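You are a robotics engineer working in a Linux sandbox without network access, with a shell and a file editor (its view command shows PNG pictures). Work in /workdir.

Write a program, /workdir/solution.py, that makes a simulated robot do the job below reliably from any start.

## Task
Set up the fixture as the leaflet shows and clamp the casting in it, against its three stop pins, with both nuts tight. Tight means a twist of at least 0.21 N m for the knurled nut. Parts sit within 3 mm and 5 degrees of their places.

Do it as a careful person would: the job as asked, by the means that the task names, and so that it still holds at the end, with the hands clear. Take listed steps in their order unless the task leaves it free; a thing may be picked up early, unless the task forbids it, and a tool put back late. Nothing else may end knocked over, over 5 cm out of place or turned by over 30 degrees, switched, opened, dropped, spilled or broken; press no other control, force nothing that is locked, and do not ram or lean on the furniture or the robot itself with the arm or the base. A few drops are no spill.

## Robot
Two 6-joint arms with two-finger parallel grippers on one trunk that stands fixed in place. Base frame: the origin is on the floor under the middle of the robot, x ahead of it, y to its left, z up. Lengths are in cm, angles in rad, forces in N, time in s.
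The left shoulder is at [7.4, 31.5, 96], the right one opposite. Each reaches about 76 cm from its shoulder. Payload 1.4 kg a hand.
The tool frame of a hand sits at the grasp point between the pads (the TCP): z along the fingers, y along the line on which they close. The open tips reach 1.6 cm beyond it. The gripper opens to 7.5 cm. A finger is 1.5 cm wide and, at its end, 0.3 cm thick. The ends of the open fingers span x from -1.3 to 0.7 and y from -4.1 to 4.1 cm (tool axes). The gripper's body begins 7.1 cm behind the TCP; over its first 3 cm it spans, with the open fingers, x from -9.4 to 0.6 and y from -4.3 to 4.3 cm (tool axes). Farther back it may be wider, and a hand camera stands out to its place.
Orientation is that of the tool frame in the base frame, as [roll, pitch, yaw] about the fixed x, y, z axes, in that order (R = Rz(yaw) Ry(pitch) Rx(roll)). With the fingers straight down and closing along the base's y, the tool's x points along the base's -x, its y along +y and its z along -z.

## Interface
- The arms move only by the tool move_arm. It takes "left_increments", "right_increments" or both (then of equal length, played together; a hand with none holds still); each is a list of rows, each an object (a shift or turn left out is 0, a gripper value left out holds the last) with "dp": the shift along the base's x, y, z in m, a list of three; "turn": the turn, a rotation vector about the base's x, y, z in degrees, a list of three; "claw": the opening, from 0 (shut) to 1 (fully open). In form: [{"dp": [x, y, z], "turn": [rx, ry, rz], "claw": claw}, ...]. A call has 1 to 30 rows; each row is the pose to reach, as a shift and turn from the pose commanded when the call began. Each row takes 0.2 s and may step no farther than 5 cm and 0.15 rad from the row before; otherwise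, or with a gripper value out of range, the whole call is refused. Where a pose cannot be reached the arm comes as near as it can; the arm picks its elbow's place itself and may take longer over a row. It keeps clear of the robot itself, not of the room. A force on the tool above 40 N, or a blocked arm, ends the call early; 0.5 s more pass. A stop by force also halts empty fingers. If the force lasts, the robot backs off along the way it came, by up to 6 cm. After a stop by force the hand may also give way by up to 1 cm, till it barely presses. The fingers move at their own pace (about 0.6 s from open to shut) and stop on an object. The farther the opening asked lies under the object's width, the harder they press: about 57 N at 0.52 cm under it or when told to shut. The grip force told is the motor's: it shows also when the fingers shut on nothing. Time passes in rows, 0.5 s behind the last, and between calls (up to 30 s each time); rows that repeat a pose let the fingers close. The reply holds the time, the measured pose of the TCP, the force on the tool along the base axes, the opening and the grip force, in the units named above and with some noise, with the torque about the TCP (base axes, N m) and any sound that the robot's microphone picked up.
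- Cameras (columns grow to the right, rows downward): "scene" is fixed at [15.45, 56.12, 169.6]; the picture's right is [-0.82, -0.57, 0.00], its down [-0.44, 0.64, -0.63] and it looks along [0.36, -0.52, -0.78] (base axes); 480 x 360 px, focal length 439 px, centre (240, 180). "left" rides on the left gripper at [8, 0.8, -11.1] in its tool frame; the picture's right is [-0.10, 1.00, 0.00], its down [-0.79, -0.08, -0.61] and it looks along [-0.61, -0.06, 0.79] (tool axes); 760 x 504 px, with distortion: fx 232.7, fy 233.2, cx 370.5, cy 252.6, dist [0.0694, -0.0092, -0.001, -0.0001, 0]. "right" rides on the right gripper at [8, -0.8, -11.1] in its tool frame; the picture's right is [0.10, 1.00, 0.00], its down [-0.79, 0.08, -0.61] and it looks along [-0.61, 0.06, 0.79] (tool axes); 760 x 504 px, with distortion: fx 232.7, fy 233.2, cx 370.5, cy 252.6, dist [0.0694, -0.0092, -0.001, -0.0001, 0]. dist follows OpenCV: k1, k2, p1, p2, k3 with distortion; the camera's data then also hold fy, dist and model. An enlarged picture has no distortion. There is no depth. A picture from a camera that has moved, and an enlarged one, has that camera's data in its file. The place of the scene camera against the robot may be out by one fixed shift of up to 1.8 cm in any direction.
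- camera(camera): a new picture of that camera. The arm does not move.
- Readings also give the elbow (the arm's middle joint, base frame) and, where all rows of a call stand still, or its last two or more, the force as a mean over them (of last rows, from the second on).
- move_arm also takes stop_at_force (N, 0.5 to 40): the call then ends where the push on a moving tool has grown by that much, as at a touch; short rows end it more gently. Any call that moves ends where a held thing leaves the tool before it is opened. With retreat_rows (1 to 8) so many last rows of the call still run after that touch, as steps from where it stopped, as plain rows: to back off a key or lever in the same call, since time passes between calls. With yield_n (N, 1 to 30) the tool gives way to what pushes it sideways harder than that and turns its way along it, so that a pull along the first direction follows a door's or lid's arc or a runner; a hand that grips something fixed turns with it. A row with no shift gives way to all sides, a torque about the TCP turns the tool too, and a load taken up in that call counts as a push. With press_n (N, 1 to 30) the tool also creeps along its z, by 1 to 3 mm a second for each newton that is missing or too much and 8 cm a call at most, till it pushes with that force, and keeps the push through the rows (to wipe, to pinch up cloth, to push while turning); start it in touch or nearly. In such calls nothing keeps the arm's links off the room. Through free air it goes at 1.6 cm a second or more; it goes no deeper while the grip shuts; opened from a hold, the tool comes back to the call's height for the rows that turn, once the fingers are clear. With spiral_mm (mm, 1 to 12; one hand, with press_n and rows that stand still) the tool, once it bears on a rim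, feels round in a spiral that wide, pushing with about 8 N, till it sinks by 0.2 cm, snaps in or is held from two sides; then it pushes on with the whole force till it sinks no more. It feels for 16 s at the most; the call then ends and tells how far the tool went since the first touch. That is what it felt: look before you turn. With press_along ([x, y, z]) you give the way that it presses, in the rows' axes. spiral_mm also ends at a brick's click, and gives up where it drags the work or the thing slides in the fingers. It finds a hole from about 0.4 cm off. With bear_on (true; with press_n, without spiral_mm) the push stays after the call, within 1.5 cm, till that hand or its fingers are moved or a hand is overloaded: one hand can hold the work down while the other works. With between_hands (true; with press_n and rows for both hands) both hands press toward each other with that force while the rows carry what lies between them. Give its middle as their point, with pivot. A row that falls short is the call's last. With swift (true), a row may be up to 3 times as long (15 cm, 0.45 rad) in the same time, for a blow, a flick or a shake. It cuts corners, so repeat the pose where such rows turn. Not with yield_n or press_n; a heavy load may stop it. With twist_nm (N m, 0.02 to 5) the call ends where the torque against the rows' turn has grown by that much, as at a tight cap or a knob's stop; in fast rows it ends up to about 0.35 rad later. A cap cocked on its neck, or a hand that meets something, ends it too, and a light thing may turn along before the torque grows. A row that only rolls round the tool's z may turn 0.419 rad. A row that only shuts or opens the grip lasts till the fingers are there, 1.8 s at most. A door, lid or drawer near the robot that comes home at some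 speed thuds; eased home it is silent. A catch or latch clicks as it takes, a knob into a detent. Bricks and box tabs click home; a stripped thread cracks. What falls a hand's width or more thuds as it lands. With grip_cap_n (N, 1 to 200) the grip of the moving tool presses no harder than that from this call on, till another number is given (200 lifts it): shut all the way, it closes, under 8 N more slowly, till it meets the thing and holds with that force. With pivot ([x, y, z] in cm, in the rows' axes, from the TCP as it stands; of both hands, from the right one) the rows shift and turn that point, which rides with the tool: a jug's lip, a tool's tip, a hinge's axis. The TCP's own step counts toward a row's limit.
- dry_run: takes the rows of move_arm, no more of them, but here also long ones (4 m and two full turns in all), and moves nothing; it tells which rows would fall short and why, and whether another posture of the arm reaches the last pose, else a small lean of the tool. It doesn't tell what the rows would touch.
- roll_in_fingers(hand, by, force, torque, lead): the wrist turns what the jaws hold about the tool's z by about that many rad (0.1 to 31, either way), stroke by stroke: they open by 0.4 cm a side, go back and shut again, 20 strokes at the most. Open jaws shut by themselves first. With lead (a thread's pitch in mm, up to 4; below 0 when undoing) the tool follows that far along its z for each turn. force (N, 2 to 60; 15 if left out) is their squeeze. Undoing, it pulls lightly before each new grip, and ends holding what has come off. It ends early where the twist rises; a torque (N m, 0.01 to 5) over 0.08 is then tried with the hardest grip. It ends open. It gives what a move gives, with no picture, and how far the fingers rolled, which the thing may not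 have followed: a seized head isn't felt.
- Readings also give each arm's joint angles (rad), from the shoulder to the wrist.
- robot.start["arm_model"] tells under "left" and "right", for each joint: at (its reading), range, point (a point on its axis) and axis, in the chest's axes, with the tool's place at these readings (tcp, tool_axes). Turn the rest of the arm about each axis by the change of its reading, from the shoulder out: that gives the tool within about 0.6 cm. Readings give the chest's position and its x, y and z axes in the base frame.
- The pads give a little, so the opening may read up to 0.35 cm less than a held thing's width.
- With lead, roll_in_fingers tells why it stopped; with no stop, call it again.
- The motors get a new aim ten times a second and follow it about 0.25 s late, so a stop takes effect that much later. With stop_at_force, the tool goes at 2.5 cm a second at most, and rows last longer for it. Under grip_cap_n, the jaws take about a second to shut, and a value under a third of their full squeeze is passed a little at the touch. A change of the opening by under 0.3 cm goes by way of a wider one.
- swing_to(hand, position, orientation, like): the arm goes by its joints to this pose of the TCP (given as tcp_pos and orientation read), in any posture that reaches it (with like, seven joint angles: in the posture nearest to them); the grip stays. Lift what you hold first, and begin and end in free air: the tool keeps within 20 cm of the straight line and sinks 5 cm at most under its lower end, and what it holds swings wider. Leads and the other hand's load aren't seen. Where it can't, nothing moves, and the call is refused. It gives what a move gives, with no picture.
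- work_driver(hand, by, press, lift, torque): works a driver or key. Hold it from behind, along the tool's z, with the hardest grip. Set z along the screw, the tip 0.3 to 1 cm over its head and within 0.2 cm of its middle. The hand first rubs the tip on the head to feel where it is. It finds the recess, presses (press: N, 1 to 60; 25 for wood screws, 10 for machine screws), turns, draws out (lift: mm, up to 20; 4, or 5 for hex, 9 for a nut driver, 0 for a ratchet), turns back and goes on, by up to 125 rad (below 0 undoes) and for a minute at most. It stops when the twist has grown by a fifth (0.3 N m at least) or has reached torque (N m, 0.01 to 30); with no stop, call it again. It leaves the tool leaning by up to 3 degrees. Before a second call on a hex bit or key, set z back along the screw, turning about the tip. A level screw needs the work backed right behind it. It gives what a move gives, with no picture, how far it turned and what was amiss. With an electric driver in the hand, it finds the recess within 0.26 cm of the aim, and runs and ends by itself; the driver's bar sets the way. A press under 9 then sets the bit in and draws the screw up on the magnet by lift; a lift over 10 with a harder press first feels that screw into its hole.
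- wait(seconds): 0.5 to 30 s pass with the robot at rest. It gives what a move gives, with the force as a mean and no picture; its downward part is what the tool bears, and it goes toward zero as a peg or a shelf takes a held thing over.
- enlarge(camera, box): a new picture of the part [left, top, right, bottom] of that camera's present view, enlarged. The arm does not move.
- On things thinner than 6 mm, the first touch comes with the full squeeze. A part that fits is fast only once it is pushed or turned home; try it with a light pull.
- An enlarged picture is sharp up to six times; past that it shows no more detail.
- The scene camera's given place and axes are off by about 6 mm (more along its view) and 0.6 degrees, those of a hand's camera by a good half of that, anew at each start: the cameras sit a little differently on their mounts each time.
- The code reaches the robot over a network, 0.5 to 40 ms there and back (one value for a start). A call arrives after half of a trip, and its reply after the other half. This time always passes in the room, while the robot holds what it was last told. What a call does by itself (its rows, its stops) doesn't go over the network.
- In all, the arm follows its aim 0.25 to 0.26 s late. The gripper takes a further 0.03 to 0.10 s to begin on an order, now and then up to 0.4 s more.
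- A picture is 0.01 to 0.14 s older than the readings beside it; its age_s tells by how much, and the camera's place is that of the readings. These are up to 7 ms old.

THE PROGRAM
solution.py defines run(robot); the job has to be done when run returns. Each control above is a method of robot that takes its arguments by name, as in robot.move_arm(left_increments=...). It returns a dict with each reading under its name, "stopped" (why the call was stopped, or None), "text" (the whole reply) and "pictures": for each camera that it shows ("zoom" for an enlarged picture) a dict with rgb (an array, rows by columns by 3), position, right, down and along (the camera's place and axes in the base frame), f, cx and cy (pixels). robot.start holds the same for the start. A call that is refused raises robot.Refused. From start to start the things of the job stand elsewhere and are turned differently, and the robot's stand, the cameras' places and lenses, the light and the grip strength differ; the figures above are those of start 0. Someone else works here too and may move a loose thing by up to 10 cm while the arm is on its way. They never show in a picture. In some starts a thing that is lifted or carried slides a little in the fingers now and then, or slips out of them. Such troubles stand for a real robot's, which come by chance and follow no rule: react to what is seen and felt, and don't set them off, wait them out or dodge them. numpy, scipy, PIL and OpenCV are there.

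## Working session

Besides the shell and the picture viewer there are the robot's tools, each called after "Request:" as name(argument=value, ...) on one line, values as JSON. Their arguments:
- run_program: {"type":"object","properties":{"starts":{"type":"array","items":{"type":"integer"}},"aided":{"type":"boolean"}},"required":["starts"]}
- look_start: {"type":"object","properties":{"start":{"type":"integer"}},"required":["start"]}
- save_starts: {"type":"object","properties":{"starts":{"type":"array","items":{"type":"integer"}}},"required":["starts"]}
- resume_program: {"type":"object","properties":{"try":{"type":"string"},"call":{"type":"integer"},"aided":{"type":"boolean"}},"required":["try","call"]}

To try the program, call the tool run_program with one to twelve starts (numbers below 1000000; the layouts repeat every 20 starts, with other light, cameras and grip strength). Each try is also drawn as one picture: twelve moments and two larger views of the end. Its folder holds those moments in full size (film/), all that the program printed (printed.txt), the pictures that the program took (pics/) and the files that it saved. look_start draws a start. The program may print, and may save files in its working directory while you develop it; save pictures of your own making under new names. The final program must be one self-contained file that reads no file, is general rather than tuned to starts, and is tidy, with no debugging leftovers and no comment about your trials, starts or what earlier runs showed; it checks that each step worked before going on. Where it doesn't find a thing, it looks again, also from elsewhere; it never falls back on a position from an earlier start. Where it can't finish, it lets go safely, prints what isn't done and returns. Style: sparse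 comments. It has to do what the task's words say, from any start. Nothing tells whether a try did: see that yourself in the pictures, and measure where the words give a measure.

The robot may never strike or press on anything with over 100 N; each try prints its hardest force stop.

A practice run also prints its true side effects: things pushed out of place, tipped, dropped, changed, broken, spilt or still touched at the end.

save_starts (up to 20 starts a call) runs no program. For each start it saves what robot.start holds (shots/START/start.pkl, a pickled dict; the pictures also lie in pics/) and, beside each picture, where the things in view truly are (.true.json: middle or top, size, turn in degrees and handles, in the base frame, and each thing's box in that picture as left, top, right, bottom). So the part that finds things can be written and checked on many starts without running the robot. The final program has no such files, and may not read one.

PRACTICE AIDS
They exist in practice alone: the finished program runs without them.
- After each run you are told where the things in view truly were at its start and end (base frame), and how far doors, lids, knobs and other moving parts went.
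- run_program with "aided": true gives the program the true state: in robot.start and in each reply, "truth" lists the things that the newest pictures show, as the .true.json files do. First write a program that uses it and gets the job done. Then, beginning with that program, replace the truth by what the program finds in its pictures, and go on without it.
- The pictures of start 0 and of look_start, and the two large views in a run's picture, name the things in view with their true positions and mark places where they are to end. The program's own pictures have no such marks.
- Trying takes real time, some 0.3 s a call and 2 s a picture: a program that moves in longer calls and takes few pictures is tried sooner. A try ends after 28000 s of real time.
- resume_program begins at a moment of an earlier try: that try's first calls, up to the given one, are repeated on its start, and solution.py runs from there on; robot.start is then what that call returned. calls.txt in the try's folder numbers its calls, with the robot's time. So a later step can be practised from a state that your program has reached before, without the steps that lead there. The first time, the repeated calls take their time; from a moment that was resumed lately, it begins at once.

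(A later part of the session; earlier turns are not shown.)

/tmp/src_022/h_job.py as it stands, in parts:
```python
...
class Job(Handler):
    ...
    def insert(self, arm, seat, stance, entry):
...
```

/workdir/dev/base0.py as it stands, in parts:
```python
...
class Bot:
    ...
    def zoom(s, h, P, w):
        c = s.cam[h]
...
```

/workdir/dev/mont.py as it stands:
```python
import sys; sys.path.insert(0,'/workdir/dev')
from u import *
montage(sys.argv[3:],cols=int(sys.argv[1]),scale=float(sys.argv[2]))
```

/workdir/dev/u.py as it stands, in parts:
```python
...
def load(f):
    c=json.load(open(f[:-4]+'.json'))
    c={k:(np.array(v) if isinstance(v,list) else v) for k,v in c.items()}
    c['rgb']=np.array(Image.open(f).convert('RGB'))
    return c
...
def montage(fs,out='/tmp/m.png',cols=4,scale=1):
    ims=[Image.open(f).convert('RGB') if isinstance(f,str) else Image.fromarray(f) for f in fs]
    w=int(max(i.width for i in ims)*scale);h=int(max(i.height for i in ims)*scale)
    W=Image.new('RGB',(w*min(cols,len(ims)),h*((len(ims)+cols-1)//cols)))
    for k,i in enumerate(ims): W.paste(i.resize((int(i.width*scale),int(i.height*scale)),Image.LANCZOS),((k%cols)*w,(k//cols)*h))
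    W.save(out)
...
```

```bash
cd /workdir; awk '/grip 0/{p=1} p' runs/024_start0/dbg.txt | cut -c1-200 | grep -v -e nudge -e ' reg r'
```

```text
026   grip 0 2.88 57.3 [ 0.01  0.03 -0.00  0.05 -0.01  0.12]
027   go [ 0.33 -0.09  0.32 -0.23 -0.70  0.12] F [-1.10  0.90 -3.40]
028   travel l [ 0.21 -0.13  0.08 -0.21 -0.73  0.09] elb 1.27 fr [-0.08 -0.03  0.07 -0.19 -0.05 -0.05] [ 0.28  0.69  0.45  0.50  0.31  0.36]
029  reg l True 0.9 262 [ 0.21  0.37 -0.20  0.75  0.04 -0.29]
029  held True 0.81 0.92* 0.90 [-0.21 -0.01  0.31 -0.01 -0.50  0.02] at [ 7.30  3.89  8.16] 0.84 -0.56
030  WIT 0.74 102 [-0.14 -0.00  0.10 -0.20 -0.09 -0.05] stud 0.94 137 [-0.10  0.00 -0.04] ring-stud [ 0.20  0.43  1.94] 0.64
031   go [ 0.23 -0.18  0.27 -0.36 -0.70 -0.23] F [ 1.00 -0.60  1.10]
031 TRIAL (0.35, 0)
032  reg l True 0.97 263 [ 0.03  0.05  0.02  0.01 -0.02 -0.08]
032  held True 0.86* [-0.01 -0.00  0.03  0.01  0.21 -0.00] at [ 6.80  3.73  6.47] 0.98 -0.02
033  WIT 0.75 100 [-0.02 -0.00  0.13 -0.10 -0.14 -0.03] stud 0.95 124 [-0.10  0.00 -0.02] ring-stud [-0.19  0.22  0.25] 0.85
043  reg l True 0.96 267 [-0.04 -0.02 -0.03 -0.04  0.08 -0.05]
043  held True 0.88* [-0.01 -0.00  0.02 -0.01  0.02  0.02] at [ 7.22  3.39  6.41] 0.34 -0.26
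044  WIT 0.79 92 [-0.02  0.00  0.21 -0.25 -0.10 -0.07] stud 0.93 113 [-0.09  0.00 -0.01] ring-stud [ 0.25 -0.13  0.27] 0.59
046  reg l True 0.95 261 [ 0.02  0.02  0.01  0.01 -0.04  0.05]
046  held True 0.86* [-0.02 -0.00  0.02  0.00 -0.02  0.00] at [ 7.34  3.36  6.48] 0.57 -0.57
047  WIT 0.85 99 [-0.03  0.00  0.22 -0.06 -0.09 -0.02] stud 0.91 115 [-0.11  0.00  0.06] ring-stud [ 0.36 -0.15  0.35] 0.66
048   go [ 0.10 -0.06 -0.18  0.19  0.07 -0.05] F [-4.10  3.10  0.10]
049  reg l True 0.97 262 [ 0.02 -0.00  0.03 -0.02 -0.06 -0.02]
049  held True 0.86* [-0.01  0.00  0.01 -0.01  0.01  0.01] at [ 7.26  3.41  6.21] 0.23 -0.16
050  WIT 0.81 91 [-0.02  0.00  0.25 -0.23 -0.20 -0.06] stud 0.92 99 [-0.08  0.00 -0.02] ring-stud [ 0.30 -0.11  0.11] 0.53
050   lift -0.14 [ 0.24 -0.08]
051   go [ 0.06 -0.02 -0.11 -0.07  0.08 -0.06] F [-3.70  3.20  2.00]
052  reg l True 0.97 263 [ 0.02 -0.00  0.04 -0.05 -0.06  0.02]
052  held True 0.88* [-0.01 -0.00  0.01 -0.00  0.01  0.00] at [ 7.30  3.38  6.19] 0.14 -0.12
053  WIT 0.8 87 [-0.03  0.00  0.27 -0.24 -0.11 -0.06] stud 0.97 103 [-0.08  0.00 -0.02] ring-stud [ 0.33 -0.14  0.11] 0.27
053   lift -0.15 [ 0.28 -0.11]
055  reg l True 0.97 261 [ 0.01  0.00  0.02 -0.02 -0.03  0.01]
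055  held True 0.90* [ 0.00 -0.00  0.00  0.00  0.06  0.00] at [ 7.43  3.31  6.22] 0.55 -0.08
056  WIT 0.83 92 [ 0.02  0.00  0.28 -0.24 -0.23 -0.06] stud 0.95 104 [-0.08  0.00 -0.02] ring-stud [ 0.50 -0.23  0.14] 0.81
056   lift -0.13 [ 0.44 -0.20]
058   go [ 0.12 -0.07  0.60 -0.24 -0.45 -0.00] F [ 5.00 -2.90 -2.10]
058 TRIAL (0, 0.35)
059  reg l True 0.97 265 [-0.05  0.06 -0.11  0.11  0.17  0.07]
059  held True 0.86* [-0.00  0.00  0.00 -0.02  0.01  0.01] at [ 6.81  3.64  6.08] 0.73 -0.11
060  WIT 0.82 94 [ 0.02  0.00  0.27 -0.16 -0.18 -0.05] stud 0.95 98 [-0.08  0.00 -0.02] ring-stud [-0.11  0.10 -0.01] 0.55
066  reg l True 0.97 259 [-0.04 -0.04 -0.04 -0.03  0.09 -0.06]
066  held True 0.86* [-0.00 -0.00  0.00 -0.00 -0.03  0.01] at [ 7.04  3.74  6.32] 0.71 -0.05
067  WIT 0.81 92 [-0.01  0.00  0.30 -0.13 -0.12 -0.04] stud 0.9 103 [-0.07  0.00 -0.02] ring-stud [ 0.10  0.21  0.27] 0.55
069  reg l True 0.96 265 [ 0.00 -0.00 -0.01  0.03 -0.01 -0.03]
069  held True 0.86* [-0.01 -0.00  0.01 -0.01 -0.01  0.02] at [ 7.13  3.82  6.52] 0.85 0.15
070  WIT 0.81 91 [-0.03  0.00  0.32 -0.16 -0.13 -0.05] stud 0.89 119 [-0.09  0.00  0.03] ring-stud [ 0.18  0.29  0.48] 0.7
071   go [-0.07 -0.10 -0.09  0.26  0.12 -0.07] F [-0.50 -0.70  1.20]
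072  reg l True 0.98 262 [ 0.08  0.01  0.09 -0.03 -0.19  0.01]
072  held True 0.90* [-0.00  0.00  0.01 -0.06  0.02  0.05] at [ 7.30  3.92  6.19] 0.39 -0.11
073  WIT 0.26 36 [ 0.03 -0.00 -0.01  0.07  0.00  0.02] stud 0.93 104 [-0.07  0.00 -0.02] ring-stud [ 0.32  0.41 -0.18] 0.39
073   lift -0.16 [ 0.30  0.42]
074   go [-0.14 -0.11 -0.11  0.21  0.30 -0.37] F [-1.80  1.50  2.10]
075  reg l True 0.99 267 [ 0.01 -0.02  0.03 -0.04 -0.03 -0.03]
075  held True 0.87* [-0.01  0.00  0.01 -0.05  0.01  0.05] at [ 7.31  3.92  6.19] 0.39 0.13
076  WIT 0.27 38 [ 0.05 -0.00 -0.09  0.16 -0.06  0.04] stud 0.9 101 [-0.06  0.00 -0.02] ring-stud [ 0.34  0.41 -0.26] 0.48
076   lift -0.16 [ 0.31  0.42]
078  reg l True 0.98 265 [ 0.01 -0.01  0.02 -0.06 -0.02  0.02]
078  held True 0.87* [-0.01 -0.00  0.01 -0.01 -0.01  0.02] at [ 7.37  3.88  6.19] 0.53 0.19
079  WIT 0.3 42 [ 0.02 -0.00 -0.06  0.15 -0.01  0.04] stud 0.91 101 [-0.06 -0.00 -0.01] ring-stud [ 0.38  0.38 -0.23] 0.54
079   lift -0.16 [ 0.37  0.38]
081   go [ 0.14 -0.27  0.36 -0.47 -0.28 -0.26] F [ 4.00 -0.90 -3.20]
081 TRIAL (-0.25, 0)
082  reg l True 0.97 264 [-0.09  0.01 -0.13  0.08  0.25 -0.01]
082  held True 0.83* [-0.01  0.01  0.01  0.02 -0.03 -0.03] at [ 6.76  3.81  6.29] 0.73 0.05
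083  WIT 0.36 51 [ 0.03  0.00  0.06  0.07  0.04  0.02] stud 0.88 98 [-0.06  0.00 -0.02] ring-stud [-0.20  0.29 -0.01] 0.79
086  reg l True 0.97 263 [ 0.02 -0.01  0.03  0.01 -0.08 -0.02]
086  held True 0.84* [-0.01 -0.00  0.01  0.01 -0.02 -0.01] at [ 6.80  3.62  6.55] 0.35 -0.33
087  WIT 0.32 46 [ 0.01  0.00  0.01  0.19  0.11  0.05] stud 0.89 119 [-0.06  0.00 -0.03] ring-stud [-0.19  0.12  0.20] 0.48
088  reg l True 0.97 263 [ 0.00 -0.00 -0.00  0.01 -0.01 -0.01]
088  held True 0.85* [-0.00 -0.00  0.01  0.01 -0.00 -0.00] at [ 6.80  3.62  6.54] 0.34 -0.34
089  WIT 0.33 47 [-0.00 -0.00  0.02  0.10 -0.03  0.03] stud 0.84 113 [-0.05 -0.00 -0.07] ring-stud [-0.20  0.12  0.21] 0.32
090   go [-0.07 -0.05 -0.03  0.20  0.36 -0.38] F [ 1.70 -0.30  1.10]
091  reg l True 0.98 262 [ 0.03 -0.01  0.05 -0.01 -0.09 -0.04]
091  held True 0.83* [-0.00  0.00  0.00 -0.03 -0.00  0.04] at [ 6.89  3.64  6.09] 0.5 0.14
092  WIT 0.29 43 [-0.01 -0.00 -0.03  0.12 -0.07  0.03] stud 0.87 88 [-0.06 -0.00 -0.01] ring-stud [-0.12  0.14 -0.28] 0.6
092   lift -0.26 [-0.11  0.14]
093   go [-0.06 -0.02  0.03  0.17  0.38 -0.14] F [-2.90  1.10  1.80]
094  reg l True 0.99 262 [ 0.03 -0.00  0.04 -0.04 -0.07  0.04]
094  held True 0.82* [ 0.00 -0.00 -0.00  0.00 -0.01  0.00] at [ 6.87  3.61  6.06] 0.49 -0.02
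095  WIT 0.31 45 [-0.00  0.00 -0.03 -0.19  0.07 -0.05] stud 0.88 88 [-0.06 -0.00 -0.01] ring-stud [-0.14  0.11 -0.32] 0.46
095   lift -0.29 [-0.13  0.11]
097  reg l True 0.98 280 [-0.00 -0.01 -0.01  0.01 -0.01 -0.02]
097  held True 0.79* [ 0.01 -0.00 -0.00 -0.00  0.80  0.01] at [ 6.97  3.54  5.52] 0.14 0.04
098  WIT 0.29 41 [-0.03  0.00  0.04  0.07 -0.06  0.02] stud 0.9 71 [-0.05 -0.00 -0.01] ring-stud [-0.04  0.05 -0.79] 0.05
098   lift -0.83 [-0.03  0.04]
100   go [ 0.09 -0.04  0.09 -0.09 -0.16  0.12] F [-2.80  0.80 -1.80]
100 TRIAL (0, -0.25)
101  reg l True 0.95 267 [-0.04  0.05 -0.10  0.05  0.17  0.13]
101  held True 0.83* [-0.00 -0.00  0.01 -0.02 -0.03  0.02] at [ 6.86  3.59  6.60] 0.32 -0.2
102  WIT 0.28 41 [-0.00  0.00 -0.03  0.07  0.00  0.02] stud 0.83 112 [-0.06  0.00 -0.02] ring-stud [-0.15  0.10  0.22] 0.34
110  reg l True 0.93 255 [ 0.01 -0.01  0.02  0.01 -0.03 -0.05]
110  held True 0.83* [-0.01 -0.00  0.01 -0.02  0.02  0.02] at [ 6.90  3.28  6.65] 0.83 -0.23
111  WIT 0.29 42 [-0.04 -0.00  0.01  0.01 -0.05  0.00] stud 0.89 119 [-0.07  0.00  0.03] ring-stud [-0.13 -0.21  0.31] 0.83
112  reg l True 0.94 262 [-0.00  0.00  0.00  0.00  0.00 -0.00]
112  held True 0.82* [-0.00 -0.00  0.00  0.02  0.01 -0.01] at [ 6.90  3.28  6.65] 0.85 -0.24
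113  WIT 0.27 40 [-0.04 -0.00  0.01  0.02 -0.03  0.01] stud 0.85 113 [-0.06  0.00 -0.01] ring-stud [-0.13 -0.21  0.31] 0.83
114   go [-0.01 -0.25 -0.00 -0.18 -0.08 -0.39] F [ 3.40 -0.70  0.90]
115  reg l True 0.97 260 [-0.01 -0.01 -0.01 -0.01  0.02 -0.03]
115  held True 0.83* [ 0.01  0.00 -0.01  0.01 -0.02 -0.01] at [ 6.90  3.53  5.99] 0.17 0.15
116  WIT 0.34 49 [-0.00 -0.00 -0.02 -0.15 -0.04 -0.04] stud 0.9 86 [-0.05 -0.00 -0.01] ring-stud [-0.11  0.03 -0.38] 0.12
116   lift -0.36 [-0.10  0.03]
118   go [ 0.03 -0.17  0.02  0.03 -0.17 -0.28] F [-2.10  1.10 -2.20]
118 TRIAL (0.15, 0)
119  reg l True 0.92 261 [-0.01 -0.01 -0.02  0.01  0.02  0.00]
119  held True 0.83* [-0.01 -0.00  0.01 -0.01  0.00  0.02] at [ 6.96  3.67  6.76] 0.19 0.06
120  WIT 0.34 50 [-0.02  0.00 -0.02  0.25  0.04  0.06] stud 0.8 121 [-0.07  0.00  0.03] ring-stud [-0.06  0.18  0.39] 0.27
123  reg l True 0.91 258 [ 0.00 -0.01  0.01 -0.01 -0.01 -0.02]
123  held True 0.83* [-0.00 -0.00  0.00  0.00  0.01  0.00] at [ 7.20  3.42  6.71] 0.52 -0.43
124  WIT 0.32 48 [-0.02 -0.00 -0.02  0.19  0.01  0.05] stud 0.81 117 [-0.07  0.00  0.03] ring-stud [ 0.17 -0.06  0.34] 0.47
125  reg l True 0.9 257 [-0.00  0.00 -0.00  0.01  0.01  0.00]
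125  held True 0.82* [ 0.00  0.00 -0.00 -0.00 -0.01 -0.00] at [ 7.19  3.43  6.70] 0.52 -0.42
126  WIT 0.31 45 [-0.02 -0.00 -0.02  0.14 -0.03  0.03] stud 0.79 115 [-0.07  0.00  0.04] ring-stud [ 0.17 -0.06  0.34] 0.52
127   go [-0.07 -0.07 -0.11  0.18  0.14 -0.25] F [-2.10  1.30  1.00]
128  reg l True 0.97 259 [ 0.02 -0.02  0.05 -0.04 -0.08 -0.02]
128  held True 0.82* [ 0.00 -0.00 -0.00 -0.01  0.02  0.02] at [ 7.23  3.49  6.17] 0.28 0.0
129  WIT 0.35 51 [-0.04  0.00  0.01 -0.06  0.03 -0.01] stud 0.9 95 [-0.05 -0.00 -0.01] ring-stud [ 0.20  0.00 -0.16] 0.27
129   lift -0.18 [ 0.23 -0.01]
130   go [-0.02 -0.01 -0.08  0.04  0.13 -0.08] F [-2.80  2.50  1.90]
131  reg l True 0.97 257 [ 0.05  0.02  0.04 -0.04 -0.09  0.08]
131  held True 0.82* [ 0.00  0.00 -0.01 -0.01  0.01  0.01] at [ 7.21  3.48  6.18] 0.22 -0.07
132  WIT 0.36 52 [-0.02  0.00  0.01 -0.08  0.06 -0.02] stud 0.87 91 [-0.05  0.00 -0.01] ring-stud [ 0.20 -0.02 -0.16] 0.16
132   lift -0.17 [ 0.21 -0.02]
134  reg l True 0.97 259 [ 0.01  0.02  0.01 -0.02 -0.01  0.05]
134  held True 0.82* [ 0.01  0.00 -0.01 -0.01  0.02  0.00] at [ 7.31  3.44  6.17] 0.44 -0.06
135  WIT 0.35 51 [-0.03  0.00  0.01 -0.02  0.17 -0.01] stud 0.9 95 [-0.05  0.00 -0.01] ring-stud [ 0.28 -0.05 -0.16] 0.27
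135   lift -0.18 [ 0.31 -0.06]
137   go [ 0.04 -0.11  0.20 -0.12 -0.25 -0.16] F [ 2.10 -0.30 -2.10]
137 TRIAL (0, 0.15)
138  reg l True 0.95 265 [-0.08  0.03 -0.12  0.11  0.22  0.00]
138  held True 0.83* [-0.01 -0.00  0.01 -0.02 -0.00  0.03] at [ 6.87  3.66  6.46] 0.53 -0.06
139  WIT 0.31 46 [-0.01 -0.00 -0.01  0.05 -0.15  0.01] stud 0.82 103 [-0.06  0.00  0.02] ring-stud [-0.14  0.16  0.10] 0.39
142  reg l True 0.96 263 [ 0.01 -0.03  0.04 -0.04 -0.06 -0.04]
142  held True 0.83* [-0.01  0.00  0.01 -0.01 -0.01  0.01] at [ 7.04  3.63  6.54] 0.31 -0.1
143  WIT 0.32 47 [-0.02 -0.00 -0.01  0.12  0.03  0.03] stud 0.84 114 [-0.04 -0.00 -0.07] ring-stud [ 0.02  0.14  0.19] 0.44
144   go [ 0.07 -0.07 -0.11  0.17 -0.08  0.01] F [-1.80 -0.80  0.30]
145  reg l True 0.98 262 [ 0.01 -0.03  0.04 -0.02 -0.07 -0.06]
145  held True 0.79* [-0.00 -0.01  0.00  0.01  0.02 -0.01] at [ 6.99  3.67  6.14] 0.2 -0.31
146  WIT 0.36 52 [-0.04 -0.00 -0.00  0.04 -0.10  0.01] stud 0.88 92 [-0.05 -0.00 -0.01] ring-stud [-0.04  0.19 -0.20] 0.22
146   lift -0.21 [-0.01  0.17]
147   go [ 0.08 -0.03 -0.00  0.20 -0.06 -0.02] F [-2.00  0.30  1.00]
148  reg l True 0.98 261 [ 0.00 -0.02  0.02 -0.04 -0.02 -0.04]
148  held True 0.82* [ 0.00  0.00 -0.00 -0.00  0.01 -0.00] at [ 6.97  3.64  6.07] 0.25 -0.24
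149  WIT 0.34 48 [-0.03 -0.00  0.01 -0.06 -0.07 -0.01] stud 0.88 90 [-0.05 -0.00 -0.01] ring-stud [-0.05  0.16 -0.26] 0.33
149   lift -0.28 [-0.03  0.14]
151  reg l True 0.97 271 [-0.02 -0.02 -0.03 -0.01  0.05 -0.03]
151  held True 0.81* [ 0.00  0.01  0.01 -0.09  0.10  0.08] at [ 6.96  3.55  5.56] 0.28 -0.26
152  WIT 0.36 49 [-0.01  0.00  0.04  0.09  0.04  0.02] stud 0.94 75 [-0.05 -0.00 -0.01] ring-stud [-0.04  0.05 -0.75] 0.18
152   lift -0.79 [-0.04  0.05]
154   go [ 0.13 -0.09  0.02  0.14 -0.07 -0.01] F [-0.90 -0.30 -2.40]
154 TRIAL (-0.12, 0)
155  reg l True 0.94 265 [-0.03  0.03 -0.06  0.06  0.10  0.04]
155  held True 0.84* [ 0.01 -0.00 -0.00 -0.03  0.23  0.04] at [ 6.83  3.61  6.72] 0.37 -0.17
156  WIT 0.28 42 [-0.01 -0.00 -0.01 -0.03 -0.03 -0.01] stud 0.81 117 [-0.04 -0.00 -0.06] ring-stud [-0.19  0.12  0.36] 0.35
163  reg l True 0.97 266 [-0.00  0.01 -0.01  0.03 -0.01 -0.00]
163  held True 0.84* [ 0.00 -0.00 -0.00 -0.01  0.03  0.01] at [ 6.85  3.58  6.54] 0.3 0.02
164  WIT 0.32 46 [-0.02 -0.00  0.01  0.10 -0.09  0.03] stud 0.84 112 [-0.04 -0.00 -0.07] ring-stud [-0.17  0.09  0.21] 0.27
165   go [-0.15  0.01 -0.25  0.27  0.51 -0.11] F [ 0.40  0.00  1.10]
166  reg l True 0.97 257 [ 0.03 -0.02  0.06 -0.08 -0.10  0.00]
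166  held True 0.83* [-0.00 -0.00  0.00  0.00 -0.00 -0.00] at [ 7.10  3.50  6.33] 0.71 -0.12
167  WIT 0.3 43 [-0.05  0.00  0.02 -0.08  0.02 -0.02] stud 0.88 98 [-0.05 -0.00 -0.01] ring-stud [ 0.06  0.02  0.01] 0.7
167   lift -0.02 [ 0.10 -0.00]
168   go [-0.07  0.02  0.52  0.11 -0.02 -0.02] F [ 2.20 -0.60  0.20]
169  reg l True 0.99 276 [ 0.01  0.01 -0.00  0.00 -0.02  0.02]
169  held True 0.82* [ 0.01  0.00 -0.00 -0.01  0.12  0.01] at [ 6.97  3.53  5.52] 0.12 -0.19
170  WIT 0.3 43 [-0.02 -0.00  0.00 -0.16 -0.04 -0.03] stud 0.89 70 [-0.05 -0.00 -0.01] ring-stud [-0.05  0.04 -0.82] 0.26
170   lift -0.83 [-0.03  0.03]
172   go [ 0.15 -0.16  0.17 -0.11 -0.07 -0.20] F [-1.80  1.80 -3.20]
172 TRIAL (0, 0)
173  reg l True 0.96 264 [-0.06  0.02 -0.08  0.07  0.15 -0.01]
173  held True 0.86* [ 0.00 -0.00 -0.00  0.01  0.05 -0.00] at [ 6.78  3.69  6.54] 0.33 -0.05
174  WIT 0.34 49 [-0.01  0.00  0.03  0.13 -0.01  0.03] stud 0.83 113 [-0.04 -0.00 -0.05] ring-stud [-0.22  0.20  0.22] 0.36
176  reg l True 0.93 253 [ 0.06  0.01  0.07 -0.01 -0.15  0.02]
176  held True 0.84* [-0.00 -0.00  0.00  0.02  0.01 -0.01] at [ 7.04  3.50  6.71] 0.47 -0.11
177  WIT 0.3 44 [-0.05  0.00  0.04  0.09 -0.01  0.02] stud 0.83 119 [-0.06  0.00  0.03] ring-stud [ 0.01  0.02  0.42] 0.45
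178   go [-0.05 -0.10 -0.06 -0.18  0.19 -0.04] F [-0.50  0.80  0.50]
179  reg l True 0.97 259 [-0.02 -0.02 -0.00 -0.04  0.04 -0.03]
179  held True 0.83* [ 0.00 -0.00 -0.00  0.00 -0.00  0.00] at [ 7.04  3.58  6.06] 0.2 -0.23
180  WIT 0.31 44 [-0.04  0.00  0.03 -0.11  0.09 -0.02] stud 0.89 89 [-0.05 -0.00 -0.01] ring-stud [ 0.00  0.10 -0.25] 0.08
180   lift -0.29 [ 0.04  0.08]
181   go [ 0.11 -0.05  0.31  0.01 -0.44 -0.10] F [ 0.40  0.60  0.30]
182  reg l True 0.98 264 [ 0.04  0.00  0.04  0.01 -0.10 -0.01]
182  held True 0.80* [-0.00  0.00  0.00 -0.01  0.01  0.00] at [ 6.92  3.56  5.77] 0.35 -0.15
183  WIT 0.29 42 [-0.03 -0.00  0.00  0.28 -0.03  0.06] stud 0.94 83 [-0.05 -0.00 -0.01] ring-stud [-0.11  0.08 -0.58] 0.32
183   lift -0.58 [-0.08  0.06]
185   go [ 0.01  0.01 -0.17  0.20  0.21  0.16] F [ 1.40  0.20 -3.10]
185 TRIAL (0, 0)
186  reg l True 0.9 258 [-0.06  0.04 -0.11  0.08  0.19  0.05]
186  held True 0.84* [-0.00 -0.00  0.00  0.00 -0.03  0.00] at [ 6.93  3.52  6.86] 0.14 -0.35
187  WIT 0.28 41 [-0.02 -0.00 -0.01  0.07 -0.11  0.02] stud 0.82 121 [-0.06  0.00  0.02] ring-stud [-0.08  0.03  0.51] 0.21
190  reg l True 0.98 260 [ 0.03 -0.04  0.06 -0.06 -0.10 -0.05]
190  held True 0.83* [ 0.00 -0.00 -0.00  0.00  0.00  0.00] at [ 6.99  3.48  6.42] 0.22 -0.38
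191  WIT 0.31 44 [-0.05  0.00  0.04  0.11 -0.01  0.03] stud 0.89 110 [-0.04 -0.00 -0.06] ring-stud [-0.04 -0.00  0.11] 0.21
192  reg l True 0.99 261 [-0.00  0.00 -0.00  0.01  0.01 -0.01]
192  held True 0.83* [ 0.00  0.00 -0.00 -0.01  0.01  0.01] at [ 6.99  3.49  6.41] 0.18 -0.39
193  WIT 0.29 43 [-0.04 -0.00  0.01  0.14 -0.03  0.03] stud 0.86 107 [-0.04 -0.00 -0.07] ring-stud [-0.05  0.01  0.08] 0.22
194   go [ 0.08 -0.06  0.05 -0.06 -0.26 -0.01] F [ 1.00 -0.30  1.00]
195  reg l True 0.97 260 [ 0.00 -0.01  0.01 -0.01 -0.02 -0.04]
195  held True 0.83* [-0.00 -0.00  0.01 -0.00  0.00  0.01] at [ 6.92  3.54  5.95] 0.25 -0.27
196  WIT 0.31 45 [-0.04  0.00  0.02  0.04  0.05  0.01] stud 0.9 86 [-0.05 -0.00 -0.01] ring-stud [-0.12  0.06 -0.37] 0.29
196   lift -0.4 [-0.08  0.04]
198   go [ 0.16 -0.08  0.18  0.01 -0.12  0.03] F [ 0.30 -1.30 -1.50]
198 TRIAL (0, 0)
199  reg l True 0.97 267 [-0.02  0.04 -0.06  0.09  0.08  0.03]
199  held True 0.84* [ 0.00 -0.00 -0.00 -0.01 -0.01  0.01] at [ 6.81  3.62  6.55] 0.2 -0.24
200  WIT 0.29 42 [-0.02  0.00  0.05  0.02 -0.02  0.01] stud 0.8 110 [-0.04 -0.00 -0.09] ring-stud [-0.20  0.13  0.26] 0.18
203  reg l True 0.95 260 [ 0.04 -0.02  0.07 -0.10 -0.11  0.03]
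203  held True 0.85* [ 0.00 -0.00 -0.00  0.01  0.03 -0.00] at [ 7.03  3.49  6.68] 0.51 -0.09
204  WIT 0.31 45 [-0.03  0.00  0.00 -0.12  0.10 -0.03] stud 0.88 128 [-0.04 -0.00 -0.06] ring-stud [ 0.01 -0.00  0.34] 0.49
205   go [-0.15 -0.00 -0.12  0.25  0.43 -0.31] F [-0.70  0.40  2.00]
206  reg l True 0.97 259 [-0.03 -0.02 -0.02 -0.03  0.07 -0.04]
206  held True 0.80* [-0.00 -0.00  0.00  0.01 -0.02 -0.01] at [ 7.14  3.47  6.11] 0.49 0.02
207  WIT 0.32 46 [-0.06  0.00  0.03 -0.07  0.02 -0.02] stud 0.89 92 [-0.05 -0.00 -0.01] ring-stud [ 0.09 -0.00 -0.20] 0.48
207   lift -0.24 [ 0.14 -0.03]
208   go [ 0.11 -0.02  0.13  0.09 -0.24  0.08] F [-3.80  2.50 -0.20]
209  reg l True 0.98 260 [ 0.04  0.03  0.03  0.04 -0.09  0.05]
209  held True 0.83* [-0.00  0.00  0.00 -0.02  0.00  0.02] at [ 6.93  3.55  5.95] 0.15 -0.27
210  WIT 0.3 43 [-0.06  0.00  0.05 -0.16  0.05 -0.03] stud 0.91 87 [-0.05 -0.00 -0.01] ring-stud [-0.12  0.07 -0.34] 0.3
210   lift -0.4 [-0.07  0.05]
212  reg l True 0.99 272 [ 0.02 -0.00  0.03 -0.03 -0.06  0.01]
212  held True 0.81* [ 0.00  0.00 -0.00 -0.01  0.10  0.01] at [ 6.98  3.52  5.52] 0.19 -0.18
213  WIT 0.32 46 [-0.03  0.00 -0.00 -0.18  0.02 -0.04] stud 0.95 74 [-0.05 -0.00 -0.01] ring-stud [-0.05  0.03 -0.83] 0.37
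213   lift -0.83 [-0.02  0.02]
215   go [-0.01 -0.08  0.36  0.03  0.04 -0.22] F [ 0.50 -0.80 -2.70]
```

```bash
cd /workdir; python3 dev/mont.py 2 0.95 runs/024_start0/o_{049,050,072,073}.jpg
```

```text
(no output)
```

View /tmp/m.png

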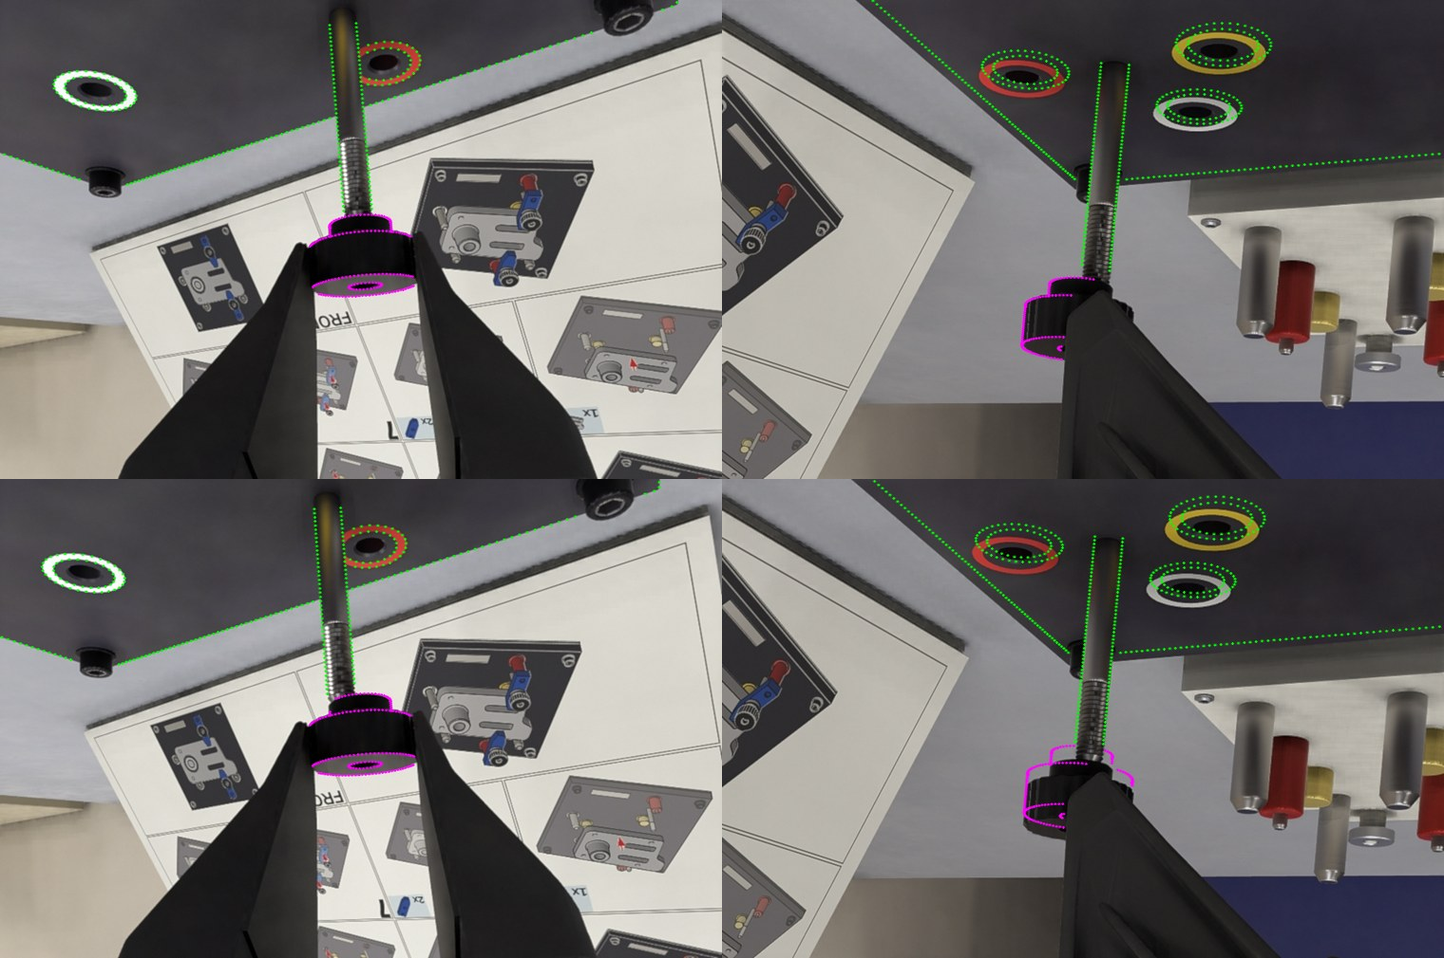

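```bash
cd /workdir; grep -e ' reg r' -e 'travel r' -e 'cal r' runs/024_start0/dbg.txt | head -12 | cut -c1-150;  grep -e ' reg r' -e 'travel r' -e 'cal r' runs/024_start3/dbg.txt | head -12| cut -c1-150; ls runs/024_start0/o_0[012]*; awk '/grip 0/{p=1} p' runs/024_start3/dbg.txt | cut -c1-200 | grep -e TRIAL -e lift -e WIT | sed 's/WIT.*ring-stud//' | tr '\n' ' ' | sed 's/[0-9]* TRIAL/\nTRIAL/g'
```

```text
002   travel r [ 0.04  0.22  0.07  0.54  0.06  0.12] elb 1.54 fr [ 0.03  0.06 -0.04  0.03 -0.12  0.05] [ 0.25  0.75  0.42  0.39  0.28  0.28]
005   travel r [ 0.09 -0.08  0.15  0.01 -0.08 -0.02] elb 1.55 fr [-0.02  0.06 -0.09  0.08 -0.13  0.00] [ 0.21  0.75  0.47  0.43  0.29  0.24]
006  cal r True 0.91 116 [-0.26  0.11  0.17  0.05 -0.09 -0.07]
008   travel r [ 0.01  0.04 -0.01 -4.10  4.66 -0.50] elb 0.73 fr [ 0.03  0.20 -0.15  0.17 -0.03 -0.00] [ 0.24  0.86  0.51  0.36  0.36  0.24]
009  reg r True 0.9 313 [ 1.15  0.93 -0.23 -2.22 -1.05 -3.59]
010   travel r [-0.20 -0.09  0.05  0.21 -0.17 -0.20] elb 1.52 fr [-0.03  0.00 -0.05  0.12 -0.09  0.03] [ 0.28  0.99  0.58  0.33  0.40  0.22]
019   travel r [ 0.16  0.05  0.54  0.04 -1.01  0.19] elb 1.83 fr [-0.02 -0.20 -0.06  0.09 -0.09 -0.05] [ 0.27  0.87  0.57  0.34  0.40  0.25]
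020  reg r True 0.73 583 [-1.23  0.26  0.34  0.80 -2.66 -0.96]
030  reg r False 0.47 158 [ 0.00  0.00  0.00  0.00  0.00  0.00]
033  reg r False 0.43 195 [ 0.00  0.00  0.00  0.00  0.00  0.00]
044  reg r False 0.3 130 [ 0.00  0.00  0.00  0.00  0.00  0.00]
047  reg r False 0.31 137 [ 0.00  0.00  0.00  0.00  0.00  0.00]
002   travel r [-0.00  0.07 -0.08  0.00  0.21  0.10] elb 1.54 fr [ 0.03  0.09 -0.01  0.02 -0.01  0.00] [ 0.25  0.73  0.44  0.41  0.39  0.32]
005   travel r [ 0.08  0.11  0.14  0.17 -0.46  0.13] elb 1.54 fr [ 0.08 -0.01 -0.01  0.02 -0.01  0.00] [ 0.29  0.63  0.44  0.41  0.39  0.32]
006  cal r True 0.96 129 [ 0.43  0.28 -0.25 -0.29  0.07  0.09]
008   travel r [ 0.35 -0.23 -0.04 -0.03 -0.02 -0.18] elb 0.91 fr [ 0.01  0.16 -0.12  0.06 -0.03 -0.09] [ 0.24  0.74  0.53  0.37  0.37  0.24]
009  reg r True 0.92 505 [-2.39 -1.08  0.63  2.12 -3.55  1.15]
010   travel r [ 0.03 -0.30  0.17  0.20  0.03 -0.18] elb 1.55 fr [-0.07  0.17 -0.17  0.14 -0.12 -0.16] [ 0.29  0.73  0.49  0.43  0.43  0.30]
019   travel r [-0.04  0.13  0.34  0.03 -0.37  0.07] elb 1.59 fr [-0.02 -0.03 -0.16  0.13 -0.11 -0.12] [ 0.27  0.62  0.50  0.44  0.42  0.28]
020  reg r True 0.78 633 [ 0.15 -0.36  0.26  0.10  0.09  0.06]
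030  reg r False 0.38 106 [ 0.00  0.00  0.00  0.00  0.00  0.00]
033  reg r False 0.37 159 [ 0.00  0.00  0.00  0.00  0.00  0.00]
038  reg r False 0.28 120 [ 0.00  0.00  0.00  0.00  0.00  0.00]
042  reg r False 0.26 110 [ 0.00  0.00  0.00  0.00  0.00  0.00]
runs/024_start0/o_006.jpg
runs/024_start0/o_009.jpg
runs/024_start0/o_012.jpg
runs/024_start0/o_015.jpg
runs/024_start0/o_017.jpg
runs/024_start0/o_018.jpg
runs/024_start0/o_020.jpg
runs/024_start0/o_022.jpg
runs/024_start0/o_024.jpg
runs/024_start0/o_029.jpg
030   [-0.01  0.04  2.14] 0.35 
TRIAL (0.35, 0) 033   [ 0.03  0.13  0.34] 0.15 038   [ 0.35  0.00  0.24] 0.8 042   [ 0.40 -0.05  0.27] 0.91 045   [ 0.21  0.07 -0.16] 0.3 045   lift -0.41 [ 0.30  0.04] 
TRIAL (0, 0.35) 049   [-0.47  0.08  0.23] 0.39 052   [-0.09  0.27  0.38] 1.04 055   [-0.01  0.38  0.37] 1.47 058   [ 0.15  0.42 -0.27] 0.78 058   lift -0.41 [ 0.20  0.41] 
TRIAL (-0.25, 0) 062   [-0.25 -0.06  0.47] 0.67 065   [-0.21 -0.01  0.32] 1.12 068   [-0.17  0.04 -0.25] 0.17 068   lift -0.32 [-0.17  0.04] 
TRIAL (0, -0.25) 072   [-0.28  0.30  0.38] 0.41 076   [-0.09 -0.23  0.38] 1.13 078   [-0.32 -0.16  0.36] 1.06 081   [-0.39 -0.08 -0.31] 0.15 081   lift -0.36 [-0.06 -0.16] 
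TRIAL (0.15, 0) 085   [-0.42  0.15  0.34] 0.35 091   [-0.09  0.07  0.42] 0.48 094   [-0.16  0.02  0.35] 0.23 097   [ 0.13  0.05 -0.58] 0.22 097   lift -0.46 [ 0.14  0.05] 
TRIAL (0, 0.15) 101   [-0.44  0.22  0.19] 0.59 110   [-0.32  0.20  0.41] 0.26 113   [ 0.08  0.11 -0.18] 0.39 113   lift -0.31 [ 0.17  0.09] 
TRIAL (-0.12, 0) 117   [-0.54  0.33  0.11] 0.47 121   [-0.23  0.05  0.18] 0.33 123   [-0.26  0.05  0.18] 0.34 126   [-0.35  0.09 -0.40] 0.38 126   lift -0.43 [-0.14  0.04] 
TRIAL (0, 0) 130   [-0.22  0.10  0.34] 0.23 135   [ 0.07  0.03 -0.13] 0.34 138   [-0.08  0.01 -0.20] 0.27 138   lift -0.26 [ 0.07 -0.03] 141   [-0.25  0.12 -0.33] 0.21 141   lift -0.35 [-0.12  0.09] 144   [-0.23  0.18 -0.46] 0.58 144   lift -0.49 [-0.12  0.16] 
TRIAL (0, 0) 148   [-0.33  0.21  0.32] 0.75 151   [-0.02 -0.01  0.24] 0.39 154   [-0.09  0.01 -0.18] 0.08 154   lift -0.27 [ 0.03 -0.02] 157   [-0.10  0.02 -0.19] 0.05 157   lift -0.31 [-0.04  0.01] 160   [-0.13  0.11 -0.46] 0.44 160   lift -0.49 [-0.08  0.10] 
TRIAL (0, 0) 164   [-0.17  0.17  0.35] 0.45 170   [-0.28  0.08  0.21] 0.29 172   [-0.22  0.06  0.20] 0.25 175   [ 0.21 -0.14 -0.02] 0.38 175   lift 0.03 [ 0.22 -0.14] 178   [-0.09  0.06 -0.51] 0.21 178   lift -0.48 [-0.03  0.04] 
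```

```bash
cd /workdir; python3 dev/mont.py 2 0.95 runs/024_start0/o_020.jpg runs/024_start3/o_{020,045,044}.jpg
```

```text
(no output)
```

View /tmp/m.png

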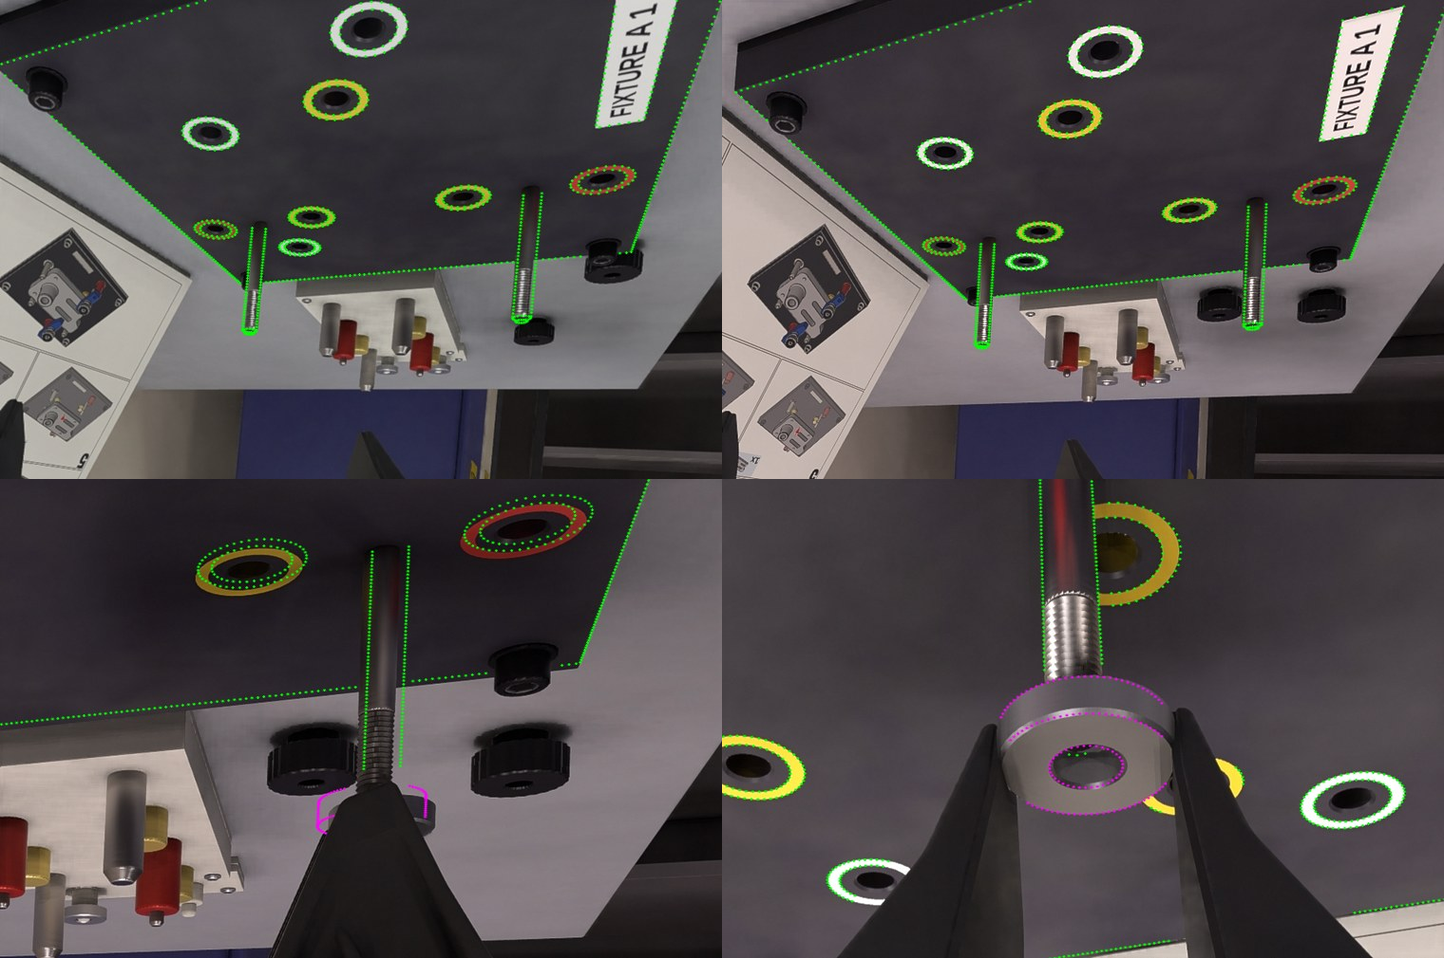

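```bash
cd /workdir; python3 - <<'E'
import pickle
for r in ('024_start0','024_start3'):
    st,log=pickle.load(open(f'runs/{r}/log.pkl','rb'))
    for n in (18,19,20,21,22,24,27,29,32,45,70,120,170):
        name,k,d=log[n];print(n+1,name,d['t'],d['right_tcp_pos'],d['right_orientation'],d['right_joint angles'],d['chest position'])
E
```

```text
19 move_arm 35.6 [50.2, -18.84, 92.22] [3.122, 0.915, -2.141] [0.056, 0.346, 0.0, 1.831, 0.332, 0.859, -0.712] [0.0, 0.0, 96.0]Traceback (most recent call last):
  File "<stdin>", line 5, in <module>
KeyError: 't'
```

```bash
cd /workdir; python3 - <<'E'
import pickle
for r in ('024_start0','024_start3'):
    st,log=pickle.load(open(f'runs/{r}/log.pkl','rb'))
    print(log[19][2].keys())
    last=None
    for n,(name,k,d) in enumerate(log):
        if 't' in d and n>17 and n<75: print(n+1,name,d['t'],d['right_tcp_pos'],d['right_orientation'],d['right_joint angles']) if n<32 or n%5==0 else 0
        elif n in (19,29,32): print(n+1,name,d['pictures']['zoom']['position'],d['pictures']['zoom']['along'])
E
```

```text
dict_keys(['stopped', 'text', '2.94 times; it has an f, cx and cy of its own', 'pictures'])
19 move_arm 35.6 [50.2, -18.84, 92.22] [3.122, 0.915, -2.141] [0.056, 0.346, 0.0, 1.831, 0.332, 0.859, -0.712]
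20 enlarge [ 43.63 -30.99  92.57] [0.4749 0.88   0.0009]
21 move_arm 40.9 [50.18, -18.86, 92.17] [3.121, 0.915, -2.143] [0.054, 0.346, 0.0, 1.833, 0.332, 0.859, -0.712]
23 move_arm 42.9 [50.18, -18.87, 92.18] [3.121, 0.915, -2.143] [0.054, 0.346, 0.0, 1.833, 0.332, 0.859, -0.712]
25 move_arm 44.1 [50.17, -18.87, 92.17] [3.119, 0.914, -2.143] [0.054, 0.346, 0.0, 1.833, 0.332, 0.859, -0.712]
26 move_arm 45.2 [50.17, -18.88, 92.16] [3.119, 0.914, -2.143] [0.054, 0.346, 0.0, 1.833, 0.332, 0.859, -0.712]
27 move_arm 46.8 [50.17, -18.88, 92.15] [3.119, 0.914, -2.143] [0.054, 0.346, 0.0, 1.833, 0.332, 0.859, -0.712]
28 move_arm 51.8 [50.14, -18.89, 92.11] [3.118, 0.913, -2.145] [0.054, 0.347, 0.0, 1.834, 0.332, 0.857, -0.712]
30 enlarge [ 43.57 -31.04  92.46] [ 4.755e-01  8.797e-01 -3.000e-04]
31 move_arm 54.9 [50.13, -18.9, 92.09] [3.118, 0.913, -2.145] [0.054, 0.347, 0.0, 1.834, 0.332, 0.857, -0.712]
33 enlarge [ 43.56 -31.04  92.45] [ 4.756e-01  8.796e-01 -5.000e-04]
36 move_arm 59.2 [50.12, -18.91, 92.07] [3.117, 0.913, -2.147] [0.054, 0.347, 0.0, 1.834, 0.33, 0.857, -0.712]
41 move_arm 64.0 [50.11, -18.93, 92.04] [3.116, 0.913, -2.147] [0.054, 0.347, 0.0, 1.834, 0.33, 0.857, -0.712]
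51 move_arm 72.0 [50.1, -18.94, 92.01] [3.116, 0.913, -2.147] [0.052, 0.347, 0.0, 1.836, 0.33, 0.857, -0.712]
61 move_arm 81.0 [50.09, -18.93, 91.96] [3.114, 0.913, -2.148] [0.052, 0.347, 0.0, 1.836, 0.33, 0.857, -0.714]
71 move_arm 89.8 [50.08, -18.93, 91.93] [3.114, 0.913, -2.148] [0.052, 0.347, 0.0, 1.838, 0.33, 0.857, -0.714]
dict_keys(['stopped', 'text', '2.99 times; it has an f, cx and cy of its own', 'pictures'])
19 move_arm 35.3 [52.06, -19.53, 91.21] [3.025, 0.817, -2.199] [0.049, 0.499, 0.0, 1.59, 0.562, 0.88, -0.764]
20 enlarge [ 45.88 -31.65  92.81] [ 0.4577  0.8846 -0.0891]
21 move_arm 39.9 [52.05, -19.55, 91.18] [3.022, 0.815, -2.201] [0.047, 0.499, 0.0, 1.592, 0.562, 0.88, -0.764]
23 move_arm 41.6 [52.04, -19.56, 91.16] [3.022, 0.815, -2.201] [0.047, 0.499, 0.0, 1.592, 0.562, 0.88, -0.764]
25 move_arm 42.7 [52.04, -19.57, 91.16] [3.023, 0.816, -2.203] [0.047, 0.499, 0.0, 1.592, 0.562, 0.88, -0.764]
26 move_arm 43.9 [52.04, -19.54, 91.15] [3.023, 0.816, -2.203] [0.047, 0.499, 0.0, 1.592, 0.562, 0.88, -0.764]
27 move_arm 45.5 [52.03, -19.55, 91.14] [3.023, 0.816, -2.203] [0.047, 0.499, 0.0, 1.592, 0.562, 0.88, -0.764]
28 move_arm 50.1 [52.02, -19.57, 91.11] [3.021, 0.815, -2.203] [0.047, 0.499, 0.0, 1.592, 0.562, 0.88, -0.764]
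30 enlarge [ 45.82 -31.7   92.71] [ 0.4586  0.8841 -0.0902]
31 move_arm 53.3 [52.02, -19.59, 91.08] [3.021, 0.815, -2.204] [0.047, 0.501, 0.0, 1.593, 0.562, 0.88, -0.764]
33 enlarge [ 45.81 -31.71  92.69] [ 0.4586  0.884  -0.0903]
36 move_arm 57.9 [52.01, -19.6, 91.06] [3.019, 0.815, -2.204] [0.047, 0.501, 0.0, 1.593, 0.562, 0.88, -0.764]
46 move_arm 66.4 [51.99, -19.62, 91.03] [3.019, 0.814, -2.206] [0.045, 0.501, 0.0, 1.593, 0.562, 0.88, -0.764]
56 move_arm 75.6 [51.97, -19.61, 91.0] [3.017, 0.814, -2.206] [0.045, 0.501, 0.0, 1.595, 0.562, 0.878, -0.766]
66 move_arm 84.6 [51.97, -19.61, 90.98] [3.017, 0.814, -2.206] [0.045, 0.501, 0.0, 1.595, 0.562, 0.878, -0.766]
```

```bash
cd /workdir; ls runs/024_start3/pics | grep png | sed -n 8,16p | tr '\n' ' '; python3 -c "
import sys;sys.path.insert(0,'dev')
from u import *
import glob
o=[np.array(Image.open('runs/024_start3/o_%03d.jpg'%n))[130:400,250:520] for n in (29,44,137,143)]
p=sorted(glob.glob('runs/024_start3/pics/*zoom.png'))
print(len(p),p[8:14])
montage(o,cols=4,scale=1.7)"
```

```text
015_left.png 018_zoom.png 021_zoom.png 022_zoom.png 025_zoom.png 027_zoom.png 030_zoom.png 036_zoom.png 037_zoom.png 93 ['runs/024_start3/pics/030_zoom.png', 'runs/024_start3/pics/036_zoom.png', 'runs/024_start3/pics/037_zoom.png', 'runs/024_start3/pics/039_zoom.png', 'runs/024_start3/pics/040_zoom.png', 'runs/024_start3/pics/045_zoom.png']
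```

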